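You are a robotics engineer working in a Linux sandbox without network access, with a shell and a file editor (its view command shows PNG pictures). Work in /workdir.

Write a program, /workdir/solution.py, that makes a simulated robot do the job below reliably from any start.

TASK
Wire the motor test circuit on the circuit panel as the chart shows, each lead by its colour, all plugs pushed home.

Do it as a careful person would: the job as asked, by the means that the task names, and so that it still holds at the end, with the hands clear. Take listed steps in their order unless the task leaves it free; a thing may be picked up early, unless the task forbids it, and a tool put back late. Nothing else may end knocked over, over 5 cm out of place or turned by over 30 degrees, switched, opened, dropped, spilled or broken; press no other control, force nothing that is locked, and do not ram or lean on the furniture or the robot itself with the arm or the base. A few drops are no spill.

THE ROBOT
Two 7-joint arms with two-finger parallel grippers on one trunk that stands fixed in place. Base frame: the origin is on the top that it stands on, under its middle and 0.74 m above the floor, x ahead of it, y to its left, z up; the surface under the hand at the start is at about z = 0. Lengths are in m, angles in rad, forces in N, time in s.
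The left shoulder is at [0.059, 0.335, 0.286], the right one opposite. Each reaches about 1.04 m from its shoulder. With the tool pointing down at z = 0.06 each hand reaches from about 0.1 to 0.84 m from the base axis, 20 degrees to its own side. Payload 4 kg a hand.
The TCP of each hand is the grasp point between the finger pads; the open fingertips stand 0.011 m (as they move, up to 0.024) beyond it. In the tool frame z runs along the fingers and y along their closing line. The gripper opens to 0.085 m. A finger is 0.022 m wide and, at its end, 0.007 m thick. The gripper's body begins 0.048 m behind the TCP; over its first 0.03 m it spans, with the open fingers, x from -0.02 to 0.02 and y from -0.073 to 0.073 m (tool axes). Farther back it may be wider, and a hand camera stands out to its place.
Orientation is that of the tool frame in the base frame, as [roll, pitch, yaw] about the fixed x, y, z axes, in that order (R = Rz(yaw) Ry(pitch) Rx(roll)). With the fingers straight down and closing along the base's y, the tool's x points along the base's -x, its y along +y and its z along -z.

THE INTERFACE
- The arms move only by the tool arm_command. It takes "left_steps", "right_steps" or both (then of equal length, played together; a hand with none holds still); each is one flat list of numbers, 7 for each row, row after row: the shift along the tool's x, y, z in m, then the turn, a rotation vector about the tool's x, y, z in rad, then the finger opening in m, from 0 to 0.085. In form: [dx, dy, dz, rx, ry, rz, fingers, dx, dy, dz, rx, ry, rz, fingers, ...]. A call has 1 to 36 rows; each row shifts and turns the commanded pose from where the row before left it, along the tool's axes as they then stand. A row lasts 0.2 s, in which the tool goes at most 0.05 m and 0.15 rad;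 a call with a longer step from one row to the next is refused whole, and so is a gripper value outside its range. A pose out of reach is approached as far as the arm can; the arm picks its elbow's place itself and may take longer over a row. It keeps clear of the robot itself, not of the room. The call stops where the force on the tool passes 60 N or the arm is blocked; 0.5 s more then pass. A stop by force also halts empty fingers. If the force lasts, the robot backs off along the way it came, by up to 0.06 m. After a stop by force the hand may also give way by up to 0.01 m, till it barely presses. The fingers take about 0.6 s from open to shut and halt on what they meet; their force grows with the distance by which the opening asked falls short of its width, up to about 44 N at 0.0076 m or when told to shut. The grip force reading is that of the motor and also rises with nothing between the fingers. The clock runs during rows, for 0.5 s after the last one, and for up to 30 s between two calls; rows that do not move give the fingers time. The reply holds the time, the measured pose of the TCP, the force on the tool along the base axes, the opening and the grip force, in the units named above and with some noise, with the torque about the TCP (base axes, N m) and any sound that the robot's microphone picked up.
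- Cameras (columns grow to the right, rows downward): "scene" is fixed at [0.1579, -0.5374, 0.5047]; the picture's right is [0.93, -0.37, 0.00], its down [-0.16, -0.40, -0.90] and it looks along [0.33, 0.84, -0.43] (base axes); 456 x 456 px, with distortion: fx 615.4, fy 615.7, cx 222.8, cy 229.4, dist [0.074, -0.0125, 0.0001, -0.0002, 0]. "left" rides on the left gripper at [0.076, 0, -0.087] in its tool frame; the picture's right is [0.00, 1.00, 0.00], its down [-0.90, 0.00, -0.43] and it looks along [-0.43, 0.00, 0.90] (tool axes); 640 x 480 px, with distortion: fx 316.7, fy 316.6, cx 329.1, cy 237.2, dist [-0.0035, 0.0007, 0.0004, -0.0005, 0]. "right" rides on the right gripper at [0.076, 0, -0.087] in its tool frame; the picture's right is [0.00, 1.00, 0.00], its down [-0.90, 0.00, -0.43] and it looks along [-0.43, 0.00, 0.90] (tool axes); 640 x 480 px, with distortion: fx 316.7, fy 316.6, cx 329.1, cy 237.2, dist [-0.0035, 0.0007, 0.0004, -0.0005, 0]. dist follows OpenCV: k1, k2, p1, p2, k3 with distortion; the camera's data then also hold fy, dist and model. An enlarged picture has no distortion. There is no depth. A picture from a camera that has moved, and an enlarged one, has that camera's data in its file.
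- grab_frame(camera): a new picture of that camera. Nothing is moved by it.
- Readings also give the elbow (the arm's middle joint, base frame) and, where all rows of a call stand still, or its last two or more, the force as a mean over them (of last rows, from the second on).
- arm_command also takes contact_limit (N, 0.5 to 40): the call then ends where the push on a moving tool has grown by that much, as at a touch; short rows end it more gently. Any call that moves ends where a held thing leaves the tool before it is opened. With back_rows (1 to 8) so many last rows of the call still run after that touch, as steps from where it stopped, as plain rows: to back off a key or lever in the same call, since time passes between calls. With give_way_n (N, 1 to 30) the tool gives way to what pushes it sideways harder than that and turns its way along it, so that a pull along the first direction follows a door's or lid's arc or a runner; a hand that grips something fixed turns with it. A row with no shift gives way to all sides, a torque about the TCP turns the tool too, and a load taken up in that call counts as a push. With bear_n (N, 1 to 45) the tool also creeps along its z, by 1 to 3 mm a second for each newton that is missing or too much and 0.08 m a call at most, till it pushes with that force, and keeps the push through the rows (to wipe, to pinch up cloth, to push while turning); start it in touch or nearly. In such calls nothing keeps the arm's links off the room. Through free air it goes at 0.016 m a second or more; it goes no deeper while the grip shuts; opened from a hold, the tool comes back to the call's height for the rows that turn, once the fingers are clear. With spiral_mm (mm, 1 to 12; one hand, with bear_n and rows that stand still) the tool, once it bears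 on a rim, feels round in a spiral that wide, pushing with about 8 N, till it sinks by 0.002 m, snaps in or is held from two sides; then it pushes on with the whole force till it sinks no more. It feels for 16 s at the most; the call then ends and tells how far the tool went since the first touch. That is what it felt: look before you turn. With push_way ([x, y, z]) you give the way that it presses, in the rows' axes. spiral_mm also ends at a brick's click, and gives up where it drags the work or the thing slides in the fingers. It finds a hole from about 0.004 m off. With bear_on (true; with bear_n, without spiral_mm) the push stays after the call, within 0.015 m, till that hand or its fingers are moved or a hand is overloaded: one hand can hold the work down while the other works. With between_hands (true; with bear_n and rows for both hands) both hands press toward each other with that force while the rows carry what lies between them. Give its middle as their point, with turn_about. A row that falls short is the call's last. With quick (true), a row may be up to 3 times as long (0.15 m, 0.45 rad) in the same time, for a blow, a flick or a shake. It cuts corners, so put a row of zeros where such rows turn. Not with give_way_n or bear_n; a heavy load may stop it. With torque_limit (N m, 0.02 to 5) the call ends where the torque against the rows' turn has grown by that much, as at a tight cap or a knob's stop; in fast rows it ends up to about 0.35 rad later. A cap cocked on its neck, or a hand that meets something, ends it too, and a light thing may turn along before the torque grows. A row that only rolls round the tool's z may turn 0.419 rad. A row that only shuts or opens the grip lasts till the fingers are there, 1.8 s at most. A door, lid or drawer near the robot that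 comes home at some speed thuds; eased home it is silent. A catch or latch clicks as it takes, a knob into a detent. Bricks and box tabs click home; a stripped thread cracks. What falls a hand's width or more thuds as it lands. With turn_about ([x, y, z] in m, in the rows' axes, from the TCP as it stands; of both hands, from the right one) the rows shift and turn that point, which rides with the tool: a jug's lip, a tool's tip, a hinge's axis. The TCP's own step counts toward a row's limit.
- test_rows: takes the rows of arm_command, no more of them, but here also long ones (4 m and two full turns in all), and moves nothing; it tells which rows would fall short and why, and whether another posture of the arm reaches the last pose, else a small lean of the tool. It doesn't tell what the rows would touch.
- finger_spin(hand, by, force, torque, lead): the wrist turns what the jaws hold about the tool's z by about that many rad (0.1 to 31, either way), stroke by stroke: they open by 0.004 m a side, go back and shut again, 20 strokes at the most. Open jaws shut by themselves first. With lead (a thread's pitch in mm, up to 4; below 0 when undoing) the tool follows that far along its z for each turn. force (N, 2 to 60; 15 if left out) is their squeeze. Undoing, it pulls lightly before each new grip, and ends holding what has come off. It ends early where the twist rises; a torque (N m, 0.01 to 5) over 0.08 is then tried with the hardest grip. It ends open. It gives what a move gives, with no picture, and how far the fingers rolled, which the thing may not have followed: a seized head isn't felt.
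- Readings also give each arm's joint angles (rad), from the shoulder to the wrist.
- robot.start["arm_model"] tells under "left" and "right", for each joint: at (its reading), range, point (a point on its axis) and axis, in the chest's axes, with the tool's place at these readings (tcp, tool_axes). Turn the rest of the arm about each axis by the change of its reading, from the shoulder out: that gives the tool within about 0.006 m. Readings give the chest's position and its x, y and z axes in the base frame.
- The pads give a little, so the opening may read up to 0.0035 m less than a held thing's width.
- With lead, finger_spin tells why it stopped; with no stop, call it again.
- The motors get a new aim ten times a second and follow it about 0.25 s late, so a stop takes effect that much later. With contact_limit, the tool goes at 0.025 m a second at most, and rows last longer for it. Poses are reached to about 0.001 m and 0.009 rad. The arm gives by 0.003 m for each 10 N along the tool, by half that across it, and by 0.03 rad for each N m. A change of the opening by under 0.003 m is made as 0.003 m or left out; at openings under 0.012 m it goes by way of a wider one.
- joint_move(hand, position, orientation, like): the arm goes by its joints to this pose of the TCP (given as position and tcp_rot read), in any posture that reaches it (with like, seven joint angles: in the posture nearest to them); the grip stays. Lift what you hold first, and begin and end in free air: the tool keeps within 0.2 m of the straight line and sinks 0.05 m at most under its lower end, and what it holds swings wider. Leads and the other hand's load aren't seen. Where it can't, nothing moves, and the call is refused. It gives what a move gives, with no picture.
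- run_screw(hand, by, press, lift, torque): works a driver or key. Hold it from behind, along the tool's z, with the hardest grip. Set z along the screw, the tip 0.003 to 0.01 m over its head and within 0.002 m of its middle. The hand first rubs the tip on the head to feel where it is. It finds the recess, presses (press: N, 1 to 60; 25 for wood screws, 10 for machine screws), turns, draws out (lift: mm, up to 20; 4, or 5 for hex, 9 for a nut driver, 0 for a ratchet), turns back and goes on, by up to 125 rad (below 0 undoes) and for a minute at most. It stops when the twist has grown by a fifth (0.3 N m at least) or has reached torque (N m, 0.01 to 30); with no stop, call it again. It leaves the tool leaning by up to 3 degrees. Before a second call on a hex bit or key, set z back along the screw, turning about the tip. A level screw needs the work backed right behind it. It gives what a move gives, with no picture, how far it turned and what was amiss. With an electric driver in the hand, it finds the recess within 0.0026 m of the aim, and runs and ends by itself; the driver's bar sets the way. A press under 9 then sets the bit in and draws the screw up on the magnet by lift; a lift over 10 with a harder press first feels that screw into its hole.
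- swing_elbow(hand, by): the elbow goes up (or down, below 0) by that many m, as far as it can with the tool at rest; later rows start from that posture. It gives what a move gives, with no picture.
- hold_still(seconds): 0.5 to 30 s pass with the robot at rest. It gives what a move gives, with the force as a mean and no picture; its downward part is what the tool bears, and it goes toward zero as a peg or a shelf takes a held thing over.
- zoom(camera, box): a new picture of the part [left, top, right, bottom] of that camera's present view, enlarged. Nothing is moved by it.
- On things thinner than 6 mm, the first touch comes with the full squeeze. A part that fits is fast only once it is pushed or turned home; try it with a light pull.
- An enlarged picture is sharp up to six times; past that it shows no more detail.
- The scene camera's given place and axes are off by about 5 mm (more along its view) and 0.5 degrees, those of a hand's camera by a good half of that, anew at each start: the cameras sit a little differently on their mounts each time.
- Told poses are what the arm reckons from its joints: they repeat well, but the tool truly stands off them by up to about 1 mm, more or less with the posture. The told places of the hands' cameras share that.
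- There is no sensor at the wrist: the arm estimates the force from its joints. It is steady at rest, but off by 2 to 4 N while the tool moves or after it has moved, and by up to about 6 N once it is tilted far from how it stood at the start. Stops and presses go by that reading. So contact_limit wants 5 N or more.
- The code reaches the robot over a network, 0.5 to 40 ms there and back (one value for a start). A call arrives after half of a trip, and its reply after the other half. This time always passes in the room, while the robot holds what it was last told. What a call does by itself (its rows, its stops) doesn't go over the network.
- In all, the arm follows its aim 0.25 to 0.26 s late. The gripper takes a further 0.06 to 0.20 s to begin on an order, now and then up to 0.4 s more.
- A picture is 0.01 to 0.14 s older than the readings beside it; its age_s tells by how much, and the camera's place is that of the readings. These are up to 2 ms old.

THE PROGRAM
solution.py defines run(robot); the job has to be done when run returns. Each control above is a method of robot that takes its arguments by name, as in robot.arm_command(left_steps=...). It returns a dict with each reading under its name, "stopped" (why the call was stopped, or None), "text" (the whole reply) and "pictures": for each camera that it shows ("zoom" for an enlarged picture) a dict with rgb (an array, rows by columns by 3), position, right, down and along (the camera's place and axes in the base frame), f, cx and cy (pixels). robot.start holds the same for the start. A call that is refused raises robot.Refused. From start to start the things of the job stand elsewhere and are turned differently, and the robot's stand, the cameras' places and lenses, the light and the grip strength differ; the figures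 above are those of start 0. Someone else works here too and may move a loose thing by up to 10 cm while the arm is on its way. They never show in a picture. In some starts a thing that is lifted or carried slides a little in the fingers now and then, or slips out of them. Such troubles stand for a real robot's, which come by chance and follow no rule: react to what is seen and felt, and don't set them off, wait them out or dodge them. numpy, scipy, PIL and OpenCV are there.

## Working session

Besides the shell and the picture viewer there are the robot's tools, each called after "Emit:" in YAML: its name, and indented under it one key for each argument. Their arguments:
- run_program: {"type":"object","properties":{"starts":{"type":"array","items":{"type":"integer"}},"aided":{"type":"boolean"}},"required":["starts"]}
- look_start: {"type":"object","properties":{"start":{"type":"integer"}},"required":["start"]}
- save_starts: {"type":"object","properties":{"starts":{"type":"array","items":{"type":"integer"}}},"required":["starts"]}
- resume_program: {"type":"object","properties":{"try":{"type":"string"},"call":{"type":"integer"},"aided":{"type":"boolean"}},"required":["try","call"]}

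Start 0 reads:
t: 0.0
left_position: [0.3596, 0.5337, 0.3621]
left_tcp_rot: [3.14, 0.002, 3.141]
left_force: [0.0, 0.0, 0.0]
left_wrist_torque: [0.0, 0.0, 0.0]
left_gripper_width: 0.0851
left_grasp_force: 0.1
left_joint angles: [-0.209, 0.113, 0.45, 1.569, -0.049, 1.468, -2.48]
left_elbow: [0.1089, 0.3458, 0.7041]
right_position: [0.4516, 0.0855, 0.2646]
right_tcp_rot: [3.142, 0.0, 3.141]
right_force: [0.0, 0.0, 0.0]
right_wrist_torque: [0.0, 0.0, 0.0]
right_gripper_width: 0.0851
right_grasp_force: 0.1
right_joint angles: [0.84, 0.663, 0.058, 1.045, -0.037, 1.433, 2.353]
right_elbow: [0.2371, -0.141, 0.617]
chest position: [-0.0002, 0.0001, 0.286]
chest axes: [[1.0, -0.0004, 0.0], [0.0004, 1.0, 0.0], [0.0, 0.0, 1.0]]
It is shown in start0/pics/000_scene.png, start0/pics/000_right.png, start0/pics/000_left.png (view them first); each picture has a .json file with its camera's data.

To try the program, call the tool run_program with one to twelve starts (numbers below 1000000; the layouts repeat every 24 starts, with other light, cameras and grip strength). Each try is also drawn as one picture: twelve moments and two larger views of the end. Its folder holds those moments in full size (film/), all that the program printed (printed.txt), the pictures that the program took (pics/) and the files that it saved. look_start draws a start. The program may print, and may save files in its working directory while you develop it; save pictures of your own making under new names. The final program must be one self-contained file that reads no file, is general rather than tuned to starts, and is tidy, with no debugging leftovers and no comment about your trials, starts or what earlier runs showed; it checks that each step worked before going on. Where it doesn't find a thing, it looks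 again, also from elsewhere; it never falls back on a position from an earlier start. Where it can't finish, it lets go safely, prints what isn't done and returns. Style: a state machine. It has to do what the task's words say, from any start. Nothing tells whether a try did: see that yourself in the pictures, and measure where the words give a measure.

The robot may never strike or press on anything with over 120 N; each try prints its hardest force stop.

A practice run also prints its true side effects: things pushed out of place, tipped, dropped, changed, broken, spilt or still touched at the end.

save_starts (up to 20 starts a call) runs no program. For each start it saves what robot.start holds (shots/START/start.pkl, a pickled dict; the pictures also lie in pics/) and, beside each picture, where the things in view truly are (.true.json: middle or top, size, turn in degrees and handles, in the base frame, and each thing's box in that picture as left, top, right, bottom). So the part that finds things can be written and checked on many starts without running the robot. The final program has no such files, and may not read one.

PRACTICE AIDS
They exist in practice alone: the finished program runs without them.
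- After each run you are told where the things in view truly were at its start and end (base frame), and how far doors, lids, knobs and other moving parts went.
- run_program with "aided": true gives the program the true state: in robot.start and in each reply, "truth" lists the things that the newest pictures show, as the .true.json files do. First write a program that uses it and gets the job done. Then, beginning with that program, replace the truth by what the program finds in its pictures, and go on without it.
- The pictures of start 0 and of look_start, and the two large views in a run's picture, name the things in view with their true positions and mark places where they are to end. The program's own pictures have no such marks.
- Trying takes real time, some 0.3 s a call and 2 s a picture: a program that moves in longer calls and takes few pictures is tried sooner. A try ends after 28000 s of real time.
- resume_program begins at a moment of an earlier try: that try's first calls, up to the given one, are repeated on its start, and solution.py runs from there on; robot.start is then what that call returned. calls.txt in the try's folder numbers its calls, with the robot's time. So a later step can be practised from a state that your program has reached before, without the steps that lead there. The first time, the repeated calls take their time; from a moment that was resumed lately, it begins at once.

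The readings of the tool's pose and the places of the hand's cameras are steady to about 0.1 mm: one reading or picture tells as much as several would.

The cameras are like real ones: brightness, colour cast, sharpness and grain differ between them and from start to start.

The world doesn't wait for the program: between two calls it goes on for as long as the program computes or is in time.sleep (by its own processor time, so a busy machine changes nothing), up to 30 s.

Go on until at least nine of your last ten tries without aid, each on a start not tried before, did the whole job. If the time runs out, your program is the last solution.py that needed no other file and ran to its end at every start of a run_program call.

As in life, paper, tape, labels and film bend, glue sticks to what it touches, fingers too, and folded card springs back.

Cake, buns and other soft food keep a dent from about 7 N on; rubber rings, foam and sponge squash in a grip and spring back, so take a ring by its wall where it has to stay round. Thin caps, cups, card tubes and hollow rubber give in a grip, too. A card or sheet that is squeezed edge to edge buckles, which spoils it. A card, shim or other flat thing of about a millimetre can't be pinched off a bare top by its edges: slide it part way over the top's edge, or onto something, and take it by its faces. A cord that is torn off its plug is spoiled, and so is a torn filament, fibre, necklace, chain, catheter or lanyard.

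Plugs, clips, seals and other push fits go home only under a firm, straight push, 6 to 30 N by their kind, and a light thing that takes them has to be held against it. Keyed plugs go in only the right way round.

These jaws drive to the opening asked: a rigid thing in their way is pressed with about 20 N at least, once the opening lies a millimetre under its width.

```bash
cd /workdir; ls -laR . | head -50; cat start0/pics/*.json; nproc; free -g
```

```text
.:
total 16
drwxr-xr-x  4 agent agent 4096 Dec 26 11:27 .
drwxr-xr-x 22 root  root  4096 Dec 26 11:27 ..
drwxr-xr-x  2 agent agent 4096 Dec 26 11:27 pics
drwxr-xr-x  3 agent agent 4096 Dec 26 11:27 start0

./pics:
total 8
drwxr-xr-x 2 agent agent 4096 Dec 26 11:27 .
drwxr-xr-x 4 agent agent 4096 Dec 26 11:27 ..

./start0:
total 12
drwxr-xr-x 3 agent agent 4096 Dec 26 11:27 .
drwxr-xr-x 4 agent agent 4096 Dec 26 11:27 ..
drwxr-xr-x 2 agent agent 4096 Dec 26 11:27 pics

./start0/pics:
total 1128
drwxr-xr-x 2 agent agent   4096 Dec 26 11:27 .
drwxr-xr-x 3 agent agent   4096 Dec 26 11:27 ..
-rw-r--r-- 1 agent agent    273 Jan  1  1970 000_left.json
-rw-r--r-- 1 agent agent 453468 Jan  1  1970 000_left.png
-rw-r--r-- 1 agent agent    269 Jan  1  1970 000_right.json
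-rw-r--r-- 1 agent agent 367392 Jan  1  1970 000_right.png
-rw-r--r-- 1 agent agent    277 Jan  1  1970 000_scene.json
-rw-r--r-- 1 agent agent 308322 Jan  1  1970 000_scene.png
{"position": [0.2825, 0.5322, 0.4482], "right": [-0.0008, 1.0, 0.0006], "down": [0.9023, 0.0005, 0.4311], "along": [0.4311, 0.001, -0.9023], "f": 316.7, "cx": 329.1, "cy": 237.2, "fy": 316.6, "dist": [-0.0035, 0.0007, 0.0004, -0.0005, 0], "model": "radial", "age_s": 0.032}{"position": [0.376, 0.0862, 0.3511], "right": [-0.0, 1.0, -0.0001], "down": [0.9026, 0.0, 0.4304], "along": [0.4304, -0.0001, -0.9026], "f": 316.7, "cx": 329.1, "cy": 237.2, "fy": 316.6, "dist": [-0.0035, 0.0007, 0.0004, -0.0005, 0], "model": "radial", "age_s": 0.032}{"position": [0.1579, -0.5374, 0.5047], "right": [0.9296, -0.3686, 0.0], "down": [-0.1584, -0.3995, -0.9029], "along": [0.3328, 0.8394, -0.4298], "f": 615.4, "cx": 222.8, "cy": 229.4, "fy": 615.7, "dist": [0.074, -0.0125, 0.0001, -0.0002, 0], "model": "radial", "age_s": 0.025}2
               total        used        free      shared  buff/cache   available
Mem:               3           0           3           0           0           3
Swap:              0           0           0
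```

View /workdir/start0/pics/000_scene.png

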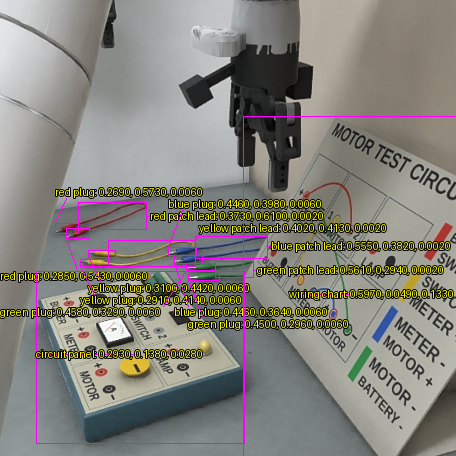

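View /workdir/start0/pics/000_right.png

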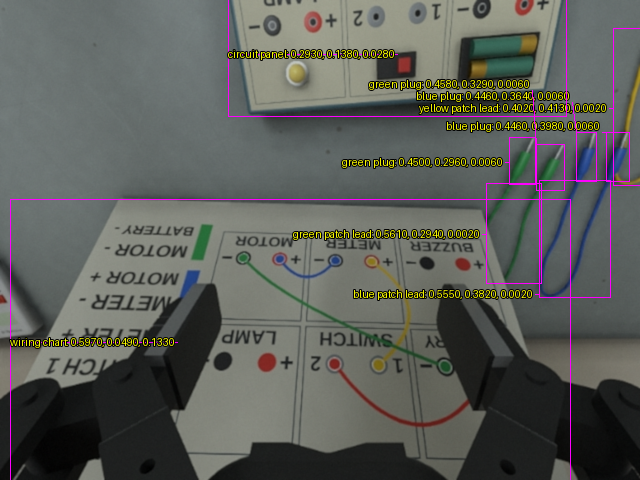

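View /workdir/start0/pics/000_left.png

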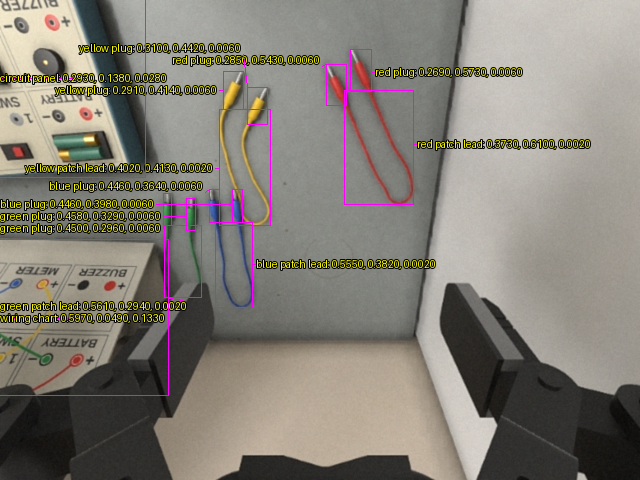

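Emit:
save_starts:
  starts: [0,1,2,3,4,5,6,7,8,9,10,11]

```text
shots/0: start.pkl, pics/000_scene.true.json, pics/000_right.true.json, pics/000_left.true.json
shots/1: start.pkl, pics/000_scene.true.json, pics/000_right.true.json, pics/000_left.true.json
shots/2: start.pkl, pics/000_scene.true.json, pics/000_right.true.json, pics/000_left.true.json
shots/3: start.pkl, pics/000_scene.true.json, pics/000_right.true.json, pics/000_left.true.json
shots/4: start.pkl, pics/000_scene.true.json, pics/000_right.true.json, pics/000_left.true.json
shots/5: start.pkl, pics/000_scene.true.json, pics/000_right.true.json, pics/000_left.true.json
shots/6: start.pkl, pics/000_scene.true.json, pics/000_right.true.json, pics/000_left.true.json
shots/7: start.pkl, pics/000_scene.true.json, pics/000_right.true.json, pics/000_left.true.json
shots/8: start.pkl, pics/000_scene.true.json, pics/000_right.true.json, pics/000_left.true.json
shots/9: start.pkl, pics/000_scene.true.json, pics/000_right.true.json, pics/000_left.true.json
shots/10: start.pkl, pics/000_scene.true.json, pics/000_right.true.json, pics/000_left.true.json
shots/11: start.pkl, pics/000_scene.true.json, pics/000_right.true.json, pics/000_left.true.json
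```

Emit:
look_start:
  start: 1

```text
t: 0.0
left_position: [0.4994, 0.5191, 0.2927]
left_tcp_rot: [-3.141, 0.0, 3.14]
left_force: [0.0, 0.0, 0.0]
left_wrist_torque: [0.0, 0.0, 0.0]
left_gripper_width: 0.0852
left_grasp_force: 0.0
left_joint angles: [0.04, 0.473, 0.726, 1.388, -0.312, 1.396, -2.457]
left_elbow: [0.2551, 0.3289, 0.6589]
right_position: [0.3752, 0.0292, 0.2795]
right_tcp_rot: [3.141, 0.0, 3.14]
right_force: [0.0, 0.0, 0.0]
right_wrist_torque: [0.0, 0.0, 0.0]
right_gripper_width: 0.0852
right_grasp_force: 0.1
right_joint angles: [0.853, 0.426, 0.007, 1.403, -0.003, 1.314, 2.295]
right_elbow: [0.1779, -0.2029, 0.6688]
chest position: [-0.0001, -0.0, 0.2856]
chest axes: [[1.0, -0.0004, 0.0], [0.0004, 1.0, 0.0], [0.0, 0.0, 1.0]]
pictures: runs/002_start1/pics/000_scene.png, runs/002_start1/pics/000_right.png, runs/002_start1/pics/000_left.png
```

Emit:
save_starts:
  starts: [12,13,14,15,16,17,18,19,20,21,22,23]

```text
shots/12: start.pkl, pics/000_scene.true.json, pics/000_right.true.json, pics/000_left.true.json
shots/13: start.pkl, pics/000_scene.true.json, pics/000_right.true.json, pics/000_left.true.json
shots/14: start.pkl, pics/000_scene.true.json, pics/000_right.true.json, pics/000_left.true.json
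shots/15: start.pkl, pics/000_scene.true.json, pics/000_right.true.json, pics/000_left.true.json
shots/16: start.pkl, pics/000_scene.true.json, pics/000_right.true.json, pics/000_left.true.json
shots/17: start.pkl, pics/000_scene.true.json, pics/000_right.true.json, pics/000_left.true.json
shots/18: start.pkl, pics/000_scene.true.json, pics/000_right.true.json, pics/000_left.true.json
shots/19: start.pkl, pics/000_scene.true.json, pics/000_right.true.json, pics/000_left.true.json
shots/20: start.pkl, pics/000_scene.true.json, pics/000_right.true.json, pics/000_left.true.json
shots/21: start.pkl, pics/000_scene.true.json, pics/000_right.true.json, pics/000_left.true.json
shots/22: start.pkl, pics/000_scene.true.json, pics/000_right.true.json, pics/000_left.true.json
shots/23: start.pkl, pics/000_scene.true.json, pics/000_right.true.json, pics/000_left.true.json
```

```bash
cd /workdir; ls -R shots/0; python3 -c "
import json
for c in ['scene','right','left']:
    print(json.dumps(json.load(open(f'shots/0/pics/000_{c}.true.json')),indent=None))
"; python3 -c "
import pickle
d=pickle.load(open('shots/0/start.pkl','rb'))
for k,v in d.items():
    if k=='pictures':
        for c,p in v.items(): print(c,{a:(b.shape if hasattr(b,'shape') else b) for a,b in p.items()})
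    else: print(k,':',v)
"; python3 -c "import cv2,scipy,numpy,sys;print(cv2.__version__,scipy.__version__,numpy.__version__,sys.version)"; pip list 2>/dev/null
```

```text
shots/0:
pics
start.pkl

shots/0/pics:
000_left.json
000_left.png
000_left.true.json
000_right.json
000_right.png
000_right.true.json
000_scene.json
000_scene.png
000_scene.true.json
{"time_s": 0.0, "things": [{"name": "red patch lead", "centre": [0.373, 0.61, 0.002], "corners": [[0.306, 0.555, 0.006], [0.442, 0.634, 0.002], [0.428, 0.655, 0.002], [0.291, 0.585, 0.006]], "top_z": 0.006, "box": [78, 202, 146, 229]}, {"name": "red plug", "centre": [0.269, 0.573, 0.006], "size": [0.011, 0.011, 0.051], "yaw": -62.0, "tilt": 90, "foot_top_z": [0.0, 0.011], "box": [55, 223, 78, 233]}, {"name": "red plug", "centre": [0.285, 0.543, 0.006], "size": [0.011, 0.011, 0.051], "yaw": -62.0, "tilt": 90, "foot_top_z": [0.0, 0.011], "box": [66, 228, 89, 238]}, {"name": "yellow patch lead", "centre": [0.402, 0.413, 0.002], "corners": [[0.312, 0.4, 0.006], [0.473, 0.413, 0.002], [0.469, 0.439, 0.002], [0.33, 0.429, 0.006]], "top_z": 0.006, "box": [108, 240, 195, 266]}, {"name": "yellow plug", "centre": [0.31, 0.442, 0.006], "size": [0.011, 0.011, 0.051], "yaw": -122.0, "tilt": 90, "foot_top_z": [0.0, 0.011], "box": [88, 250, 115, 257]}, {"name": "yellow plug", "centre": [0.291, 0.414, 0.006], "size": [0.011, 0.011, 0.051], "yaw": -122.0, "tilt": 90, "foot_top_z": [0.0, 0.011], "box": [80, 259, 108, 266]}, {"name": "blue patch lead", "centre": [0.555, 0.382, 0.002], "corners": [[0.47, 0.364, 0.006], [0.627, 0.371, 0.002], [0.628, 0.394, 0.002], [0.47, 0.398, 0.006]], "top_z": 0.006, "box": [195, 236, 267, 258]}, {"name": "blue plug", "centre": [0.446, 0.398, 0.006], "size": [0.011, 0.011, 0.051], "yaw": -90.0, "tilt": 90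, "foot_top_z": [0.0, 0.011], "box": [168, 247, 196, 255]}, {"name": "blue plug", "centre": [0.446, 0.364, 0.006], "size": [0.011, 0.011, 0.051], "yaw": -90.0, "tilt": 90, "foot_top_z": [0.0, 0.011], "box": [174, 255, 202, 263]}, {"name": "green patch lead", "centre": [0.561, 0.294, 0.002], "corners": [[0.625, 0.266, 0.002], [0.63, 0.305, 0.002], [0.482, 0.323, 0.006], [0.474, 0.29, 0.006]], "top_z": 0.006, "box": [215, 261, 253, 277]}, {"name": "green plug", "centre": [0.458, 0.329, 0.006], "size": [0.011, 0.011, 0.051], "yaw": -103.0, "tilt": 90, "foot_top_z": [0.0, 0.011], "box": [186, 263, 215, 270]}, {"name": "green plug", "centre": [0.45, 0.296, 0.006], "size": [0.011, 0.011, 0.051], "yaw": -103.0, "tilt": 90, "foot_top_z": [0.0, 0.011], "box": [188, 273, 219, 280]}, {"name": "wiring chart", "centre": [0.597, 0.049, 0.133], "size": [0.42, 0.193, 0.265], "yaw": -92.0, "tilt": 0, "foot_top_z": [0.0, 0.265], "box": [243, 116, 460, 467]}, {"name": "circuit panel", "centre": [0.293, 0.138, 0.028], "size": [0.272, 0.198, 0.056], "yaw": -86.0, "tilt": 0, "foot_top_z": [0.0, 0.056], "box": [36, 271, 244, 443]}]}
{"time_s": 0.0, "things": [{"name": "red patch lead", "centre": [0.373, 0.61, 0.002], "corners": [[0.306, 0.555, 0.006], [0.442, 0.634, 0.002], [0.428, 0.655, 0.002], [0.291, 0.585, 0.006]], "top_z": 0.006}, {"name": "red plug", "centre": [0.269, 0.573, 0.006], "size": [0.011, 0.011, 0.051], "yaw": -62.0, "tilt": 90, "foot_top_z": [0.0, 0.011]}, {"name": "red plug", "centre": [0.285, 0.543, 0.006], "size": [0.011, 0.011, 0.051], "yaw": -62.0, "tilt": 90, "foot_top_z": [0.0, 0.011]}, {"name": "yellow patch lead", "centre": [0.402, 0.413, 0.002], "corners": [[0.312, 0.4, 0.006], [0.473, 0.413, 0.002], [0.469, 0.439, 0.002], [0.33, 0.429, 0.006]], "top_z": 0.006, "box":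 [613, 28, 658, 185]}, {"name": "yellow plug", "centre": [0.31, 0.442, 0.006], "size": [0.011, 0.011, 0.051], "yaw": -122.0, "tilt": 90, "foot_top_z": [0.0, 0.011]}, {"name": "yellow plug", "centre": [0.291, 0.414, 0.006], "size": [0.011, 0.011, 0.051], "yaw": -122.0, "tilt": 90, "foot_top_z": [0.0, 0.011]}, {"name": "blue patch lead", "centre": [0.555, 0.382, 0.002], "corners": [[0.47, 0.364, 0.006], [0.627, 0.371, 0.002], [0.628, 0.394, 0.002], [0.47, 0.398, 0.006]], "top_z": 0.006, "box": [539, 180, 610, 297]}, {"name": "blue plug", "centre": [0.446, 0.398, 0.006], "size": [0.011, 0.011, 0.051], "yaw": -90.0, "tilt": 90, "foot_top_z": [0.0, 0.011], "box": [606, 132, 629, 181]}, {"name": "blue plug", "centre": [0.446, 0.364, 0.006], "size": [0.011, 0.011, 0.051], "yaw": -90.0, "tilt": 90, "foot_top_z": [0.0, 0.011], "box": [576, 132, 596, 181]}, {"name": "green patch lead", "centre": [0.561, 0.294, 0.002], "corners": [[0.625, 0.266, 0.002], [0.63, 0.305, 0.002], [0.482, 0.323, 0.006], [0.474, 0.29, 0.006]], "top_z": 0.006, "box": [486, 183, 541, 283]}, {"name": "green plug", "centre": [0.458, 0.329, 0.006], "size": [0.011, 0.011, 0.051], "yaw": -103.0, "tilt": 90, "foot_top_z": [0.0, 0.011], "box": [536, 144, 564, 190]}, {"name": "green plug", "centre": [0.45, 0.296, 0.006], "size": [0.011, 0.011, 0.051], "yaw": -103.0, "tilt": 90, "foot_top_z": [0.0, 0.011], "box": [509, 137, 535, 184]}, {"name": "wiring chart", "centre": [0.597, 0.049, 0.133], "size": [0.42, 0.193, 0.265], "yaw": -92.0, "tilt": 0, "foot_top_z": [0.0, 0.265], "box": [10, 199, 570, 484]}, {"name": "circuit panel", "centre": [0.293, 0.138, 0.028], "size": [0.272, 0.198, 0.056], "yaw": -86.0, "tilt": 0, "foot_top_z": [0.0, 0.056], "box": [228, -10, 566, 116]}]}
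{"time_s": 0.0, "things": [{"name": "red patch lead", "centre": [0.373, 0.61, 0.002], "corners": [[0.306, 0.555, 0.006], [0.442, 0.634, 0.002], [0.428, 0.655, 0.002], [0.291, 0.585, 0.006]], "top_z": 0.006, "box": [344, 90, 413, 204]}, {"name": "red plug", "centre": [0.269, 0.573, 0.006], "size": [0.011, 0.011, 0.051], "yaw": -62.0, "tilt": 90, "foot_top_z": [0.0, 0.011], "box": [350, 49, 371, 91]}, {"name": "red plug", "centre": [0.285, 0.543, 0.006], "size": [0.011, 0.011, 0.051], "yaw": -62.0, "tilt": 90, "foot_top_z": [0.0, 0.011], "box": [326, 64, 346, 105]}, {"name": "yellow patch lead", "centre": [0.402, 0.413, 0.002], "corners": [[0.312, 0.4, 0.006], [0.473, 0.413, 0.002], [0.469, 0.439, 0.002], [0.33, 0.429, 0.006]], "top_z": 0.006, "box": [219, 109, 270, 225]}, {"name": "yellow plug", "centre": [0.31, 0.442, 0.006], "size": [0.011, 0.011, 0.051], "yaw": -122.0, "tilt": 90, "foot_top_z": [0.0, 0.011], "box": [247, 87, 267, 124]}, {"name": "yellow plug", "centre": [0.291, 0.414, 0.006], "size": [0.011, 0.011, 0.051], "yaw": -122.0, "tilt": 90, "foot_top_z": [0.0, 0.011], "box": [223, 71, 243, 109]}, {"name": "blue patch lead", "centre": [0.555, 0.382, 0.002], "corners": [[0.47, 0.364, 0.006], [0.627, 0.371, 0.002], [0.628, 0.394, 0.002], [0.47, 0.398, 0.006]], "top_z": 0.006, "box": [215, 222, 252, 307]}, {"name": "blue plug", "centre": [0.446, 0.398, 0.006], "size": [0.011, 0.011, 0.051], "yaw": -90.0, "tilt": 90, "foot_top_z": [0.0, 0.011], "box": [232, 189, 242, 222]}, {"name": "blue plug", "centre": [0.446, 0.364, 0.006], "size": [0.011, 0.011, 0.051], "yaw": -90.0, "tilt": 90, "foot_top_z": [0.0, 0.011], "box": [209, 189, 219, 222]}, {"name": "green patch lead", "centre": [0.561, 0.294, 0.002], "corners": [[0.625, 0.266, 0.002], [0.63, 0.305, 0.002], [0.482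, 0.323, 0.006], [0.474, 0.29, 0.006]], "top_z": 0.006, "box": [164, 225, 201, 297]}, {"name": "green plug", "centre": [0.458, 0.329, 0.006], "size": [0.011, 0.011, 0.051], "yaw": -103.0, "tilt": 90, "foot_top_z": [0.0, 0.011], "box": [186, 198, 195, 230]}, {"name": "green plug", "centre": [0.45, 0.296, 0.006], "size": [0.011, 0.011, 0.051], "yaw": -103.0, "tilt": 90, "foot_top_z": [0.0, 0.011], "box": [163, 193, 171, 225]}, {"name": "wiring chart", "centre": [0.597, 0.049, 0.133], "size": [0.42, 0.193, 0.265], "yaw": -92.0, "tilt": 0, "foot_top_z": [0.0, 0.265], "box": [-1, 239, 168, 395]}, {"name": "circuit panel", "centre": [0.293, 0.138, 0.028], "size": [0.272, 0.198, 0.056], "yaw": -86.0, "tilt": 0, "foot_top_z": [0.0, 0.056], "box": [-1, -10, 145, 177]}]}
stopped : None
text : t: 0.0
left_position: [0.3596, 0.5337, 0.3621]
left_tcp_rot: [3.14, 0.002, 3.141]
left_force: [0.0, 0.0, 0.0]
left_wrist_torque: [0.0, 0.0, 0.0]
left_gripper_width: 0.0851
left_grasp_force: 0.1
left_joint angles: [-0.209, 0.113, 0.45, 1.569, -0.049, 1.468, -2.48]
left_elbow: [0.1089, 0.3458, 0.7041]
right_position: [0.4516, 0.0855, 0.2646]
right_tcp_rot: [3.142, 0.0, 3.141]
right_force: [0.0, 0.0, 0.0]
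right_wrist_torque: [0.0, 0.0, 0.0]
right_gripper_width: 0.0851
right_grasp_force: 0.1
right_joint angles: [0.84, 0.663, 0.058, 1.045, -0.037, 1.433, 2.353]
right_elbow: [0.2371, -0.141, 0.617]
chest position: [-0.0002, 0.0001, 0.286]
chest axes: [[1.0, -0.0004, 0.0], [0.0004, 1.0, 0.0], [0.0, 0.0, 1.0]]
t : 0.0
left_position : [0.3596, 0.5337, 0.3621]
left_tcp_rot : [3.14, 0.002, 3.141]
left_force : [0.0, 0.0, 0.0]
left_wrist_torque : [0.0, 0.0, 0.0]
left_gripper_width : 0.0851
left_grasp_force : 0.1
left_joint angles : [-0.209, 0.113, 0.45, 1.569, -0.049, 1.468, -2.48]
left_elbow : [0.1089, 0.3458, 0.7041]
right_position : [0.4516, 0.0855, 0.2646]
right_tcp_rot : [3.142, 0.0, 3.141]
right_force : [0.0, 0.0, 0.0]
right_wrist_torque : [0.0, 0.0, 0.0]
right_gripper_width : 0.0851
right_grasp_force : 0.1
right_joint angles : [0.84, 0.663, 0.058, 1.045, -0.037, 1.433, 2.353]
right_elbow : [0.2371, -0.141, 0.617]
chest position : [-0.0002, 0.0001, 0.286]
chest axes : [[1.0, -0.0004, 0.0], [0.0004, 1.0, 0.0], [0.0, 0.0, 1.0]]
scene {'position': (3,), 'right': (3,), 'down': (3,), 'along': (3,), 'f': 615.4, 'cx': 222.8, 'cy': 229.4, 'fy': 615.7, 'dist': (5,), 'model': 'radial', 'age_s': 0.025, 'rgb': (456, 456, 3)}
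right {'position': (3,), 'right': (3,), 'down': (3,), 'along': (3,), 'f': 316.7, 'cx': 329.1, 'cy': 237.2, 'fy': 316.6, 'dist': (5,), 'model': 'radial', 'age_s': 0.032, 'rgb': (480, 640, 3)}
left {'position': (3,), 'right': (3,), 'down': (3,), 'along': (3,), 'f': 316.7, 'cx': 329.1, 'cy': 237.2, 'fy': 316.6, 'dist': (5,), 'model': 'radial', 'age_s': 0.032, 'rgb': (480, 640, 3)}
arm_model : {'left': {'at': [-0.20944, 0.11432, 0.45099, 1.56853, -0.04957, 1.46852, -2.47994], 'range': [[-3.05433, 3.05433], [-2.19911, 2.19911], [-3.05433, 3.05433], [0.03491, 2.53073], [-3.05433, 3.05433], [-2.04204, 2.04204], [-3.05433, 3.05433]], 'point': [[0.06, 0.33, -0.1283], [0.0589, 0.3353, 0.0], [0.081, 0.3465, 0.209], [0.1084, 0.3464, 0.4177], [0.2758, 0.469, 0.3965], [0.3589, 0.5337, 0.3859], [0.3592, 0.5338, 0.2184]], 'axis': [[0.0, 0.0, -1.0], [-0.2079, 0.9782, 0.0], [0.1116, 0.0237, 0.9935], [-0.6106, 0.7904, 0.0497], [0.7843, 0.6122, -0.1004], [-0.6153, 0.7883, 0.0003], [0.0011, 0.0013, -1.0]], 'slides': [False, False, False, False, False, False, False], 'tcp': [0.3594, 0.534, 0.0764], 'tool_axes': [[-1.0, -0.001, -0.0011], [-0.001, 1.0, 0.0013], [0.0011, 0.0013, -1.0]]}, 'right': {'at': [0.84038, 0.66323, 0.05812, 1.04528, -0.03683, 1.43361, 2.35253], 'range': [[-3.05433, 3.05433], [-2.19911, 2.19911], [-3.05433, 3.05433], [0.03491, 2.53073], [-3.05433, 3.05433], [-2.04204, 2.04204], [-3.05433, 3.05433]], 'point': [[0.06, -0.33, -0.1283], [0.064, -0.3336, 0.0], [0.1552, -0.2414, 0.1658], [0.2371, -0.1404, 0.3314], [0.3779, 0.0107, 0.3027], [0.4517, 0.0853, 0.2882], [0.4515, 0.0855, 0.1208]], 'axis': [[0.0, 0.0, 1.0], [-0.7449, 0.6672, 0.0], [-0.4108, -0.4586, -0.788], [-0.713, 0.7002, -0.0358], [-0.6976, -0.7034, 0.1364], [-0.71, 0.7043, 0.0006], [0.0002, -0.0006, 1.0]], 'slides':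 [False, False, False, False, False, False, False], 'tcp': [0.4515, 0.0856, -0.0213], 'tool_axes': [[-1.0, -0.0004, 0.0002], [-0.0004, 1.0, 0.0006], [-0.0002, 0.0006, -1.0]]}}
4.12.0 1.16.1 2.3.5 3.13.15 (main, Aug  5 2026, 12:25:43) [GCC 15.3.0]
```

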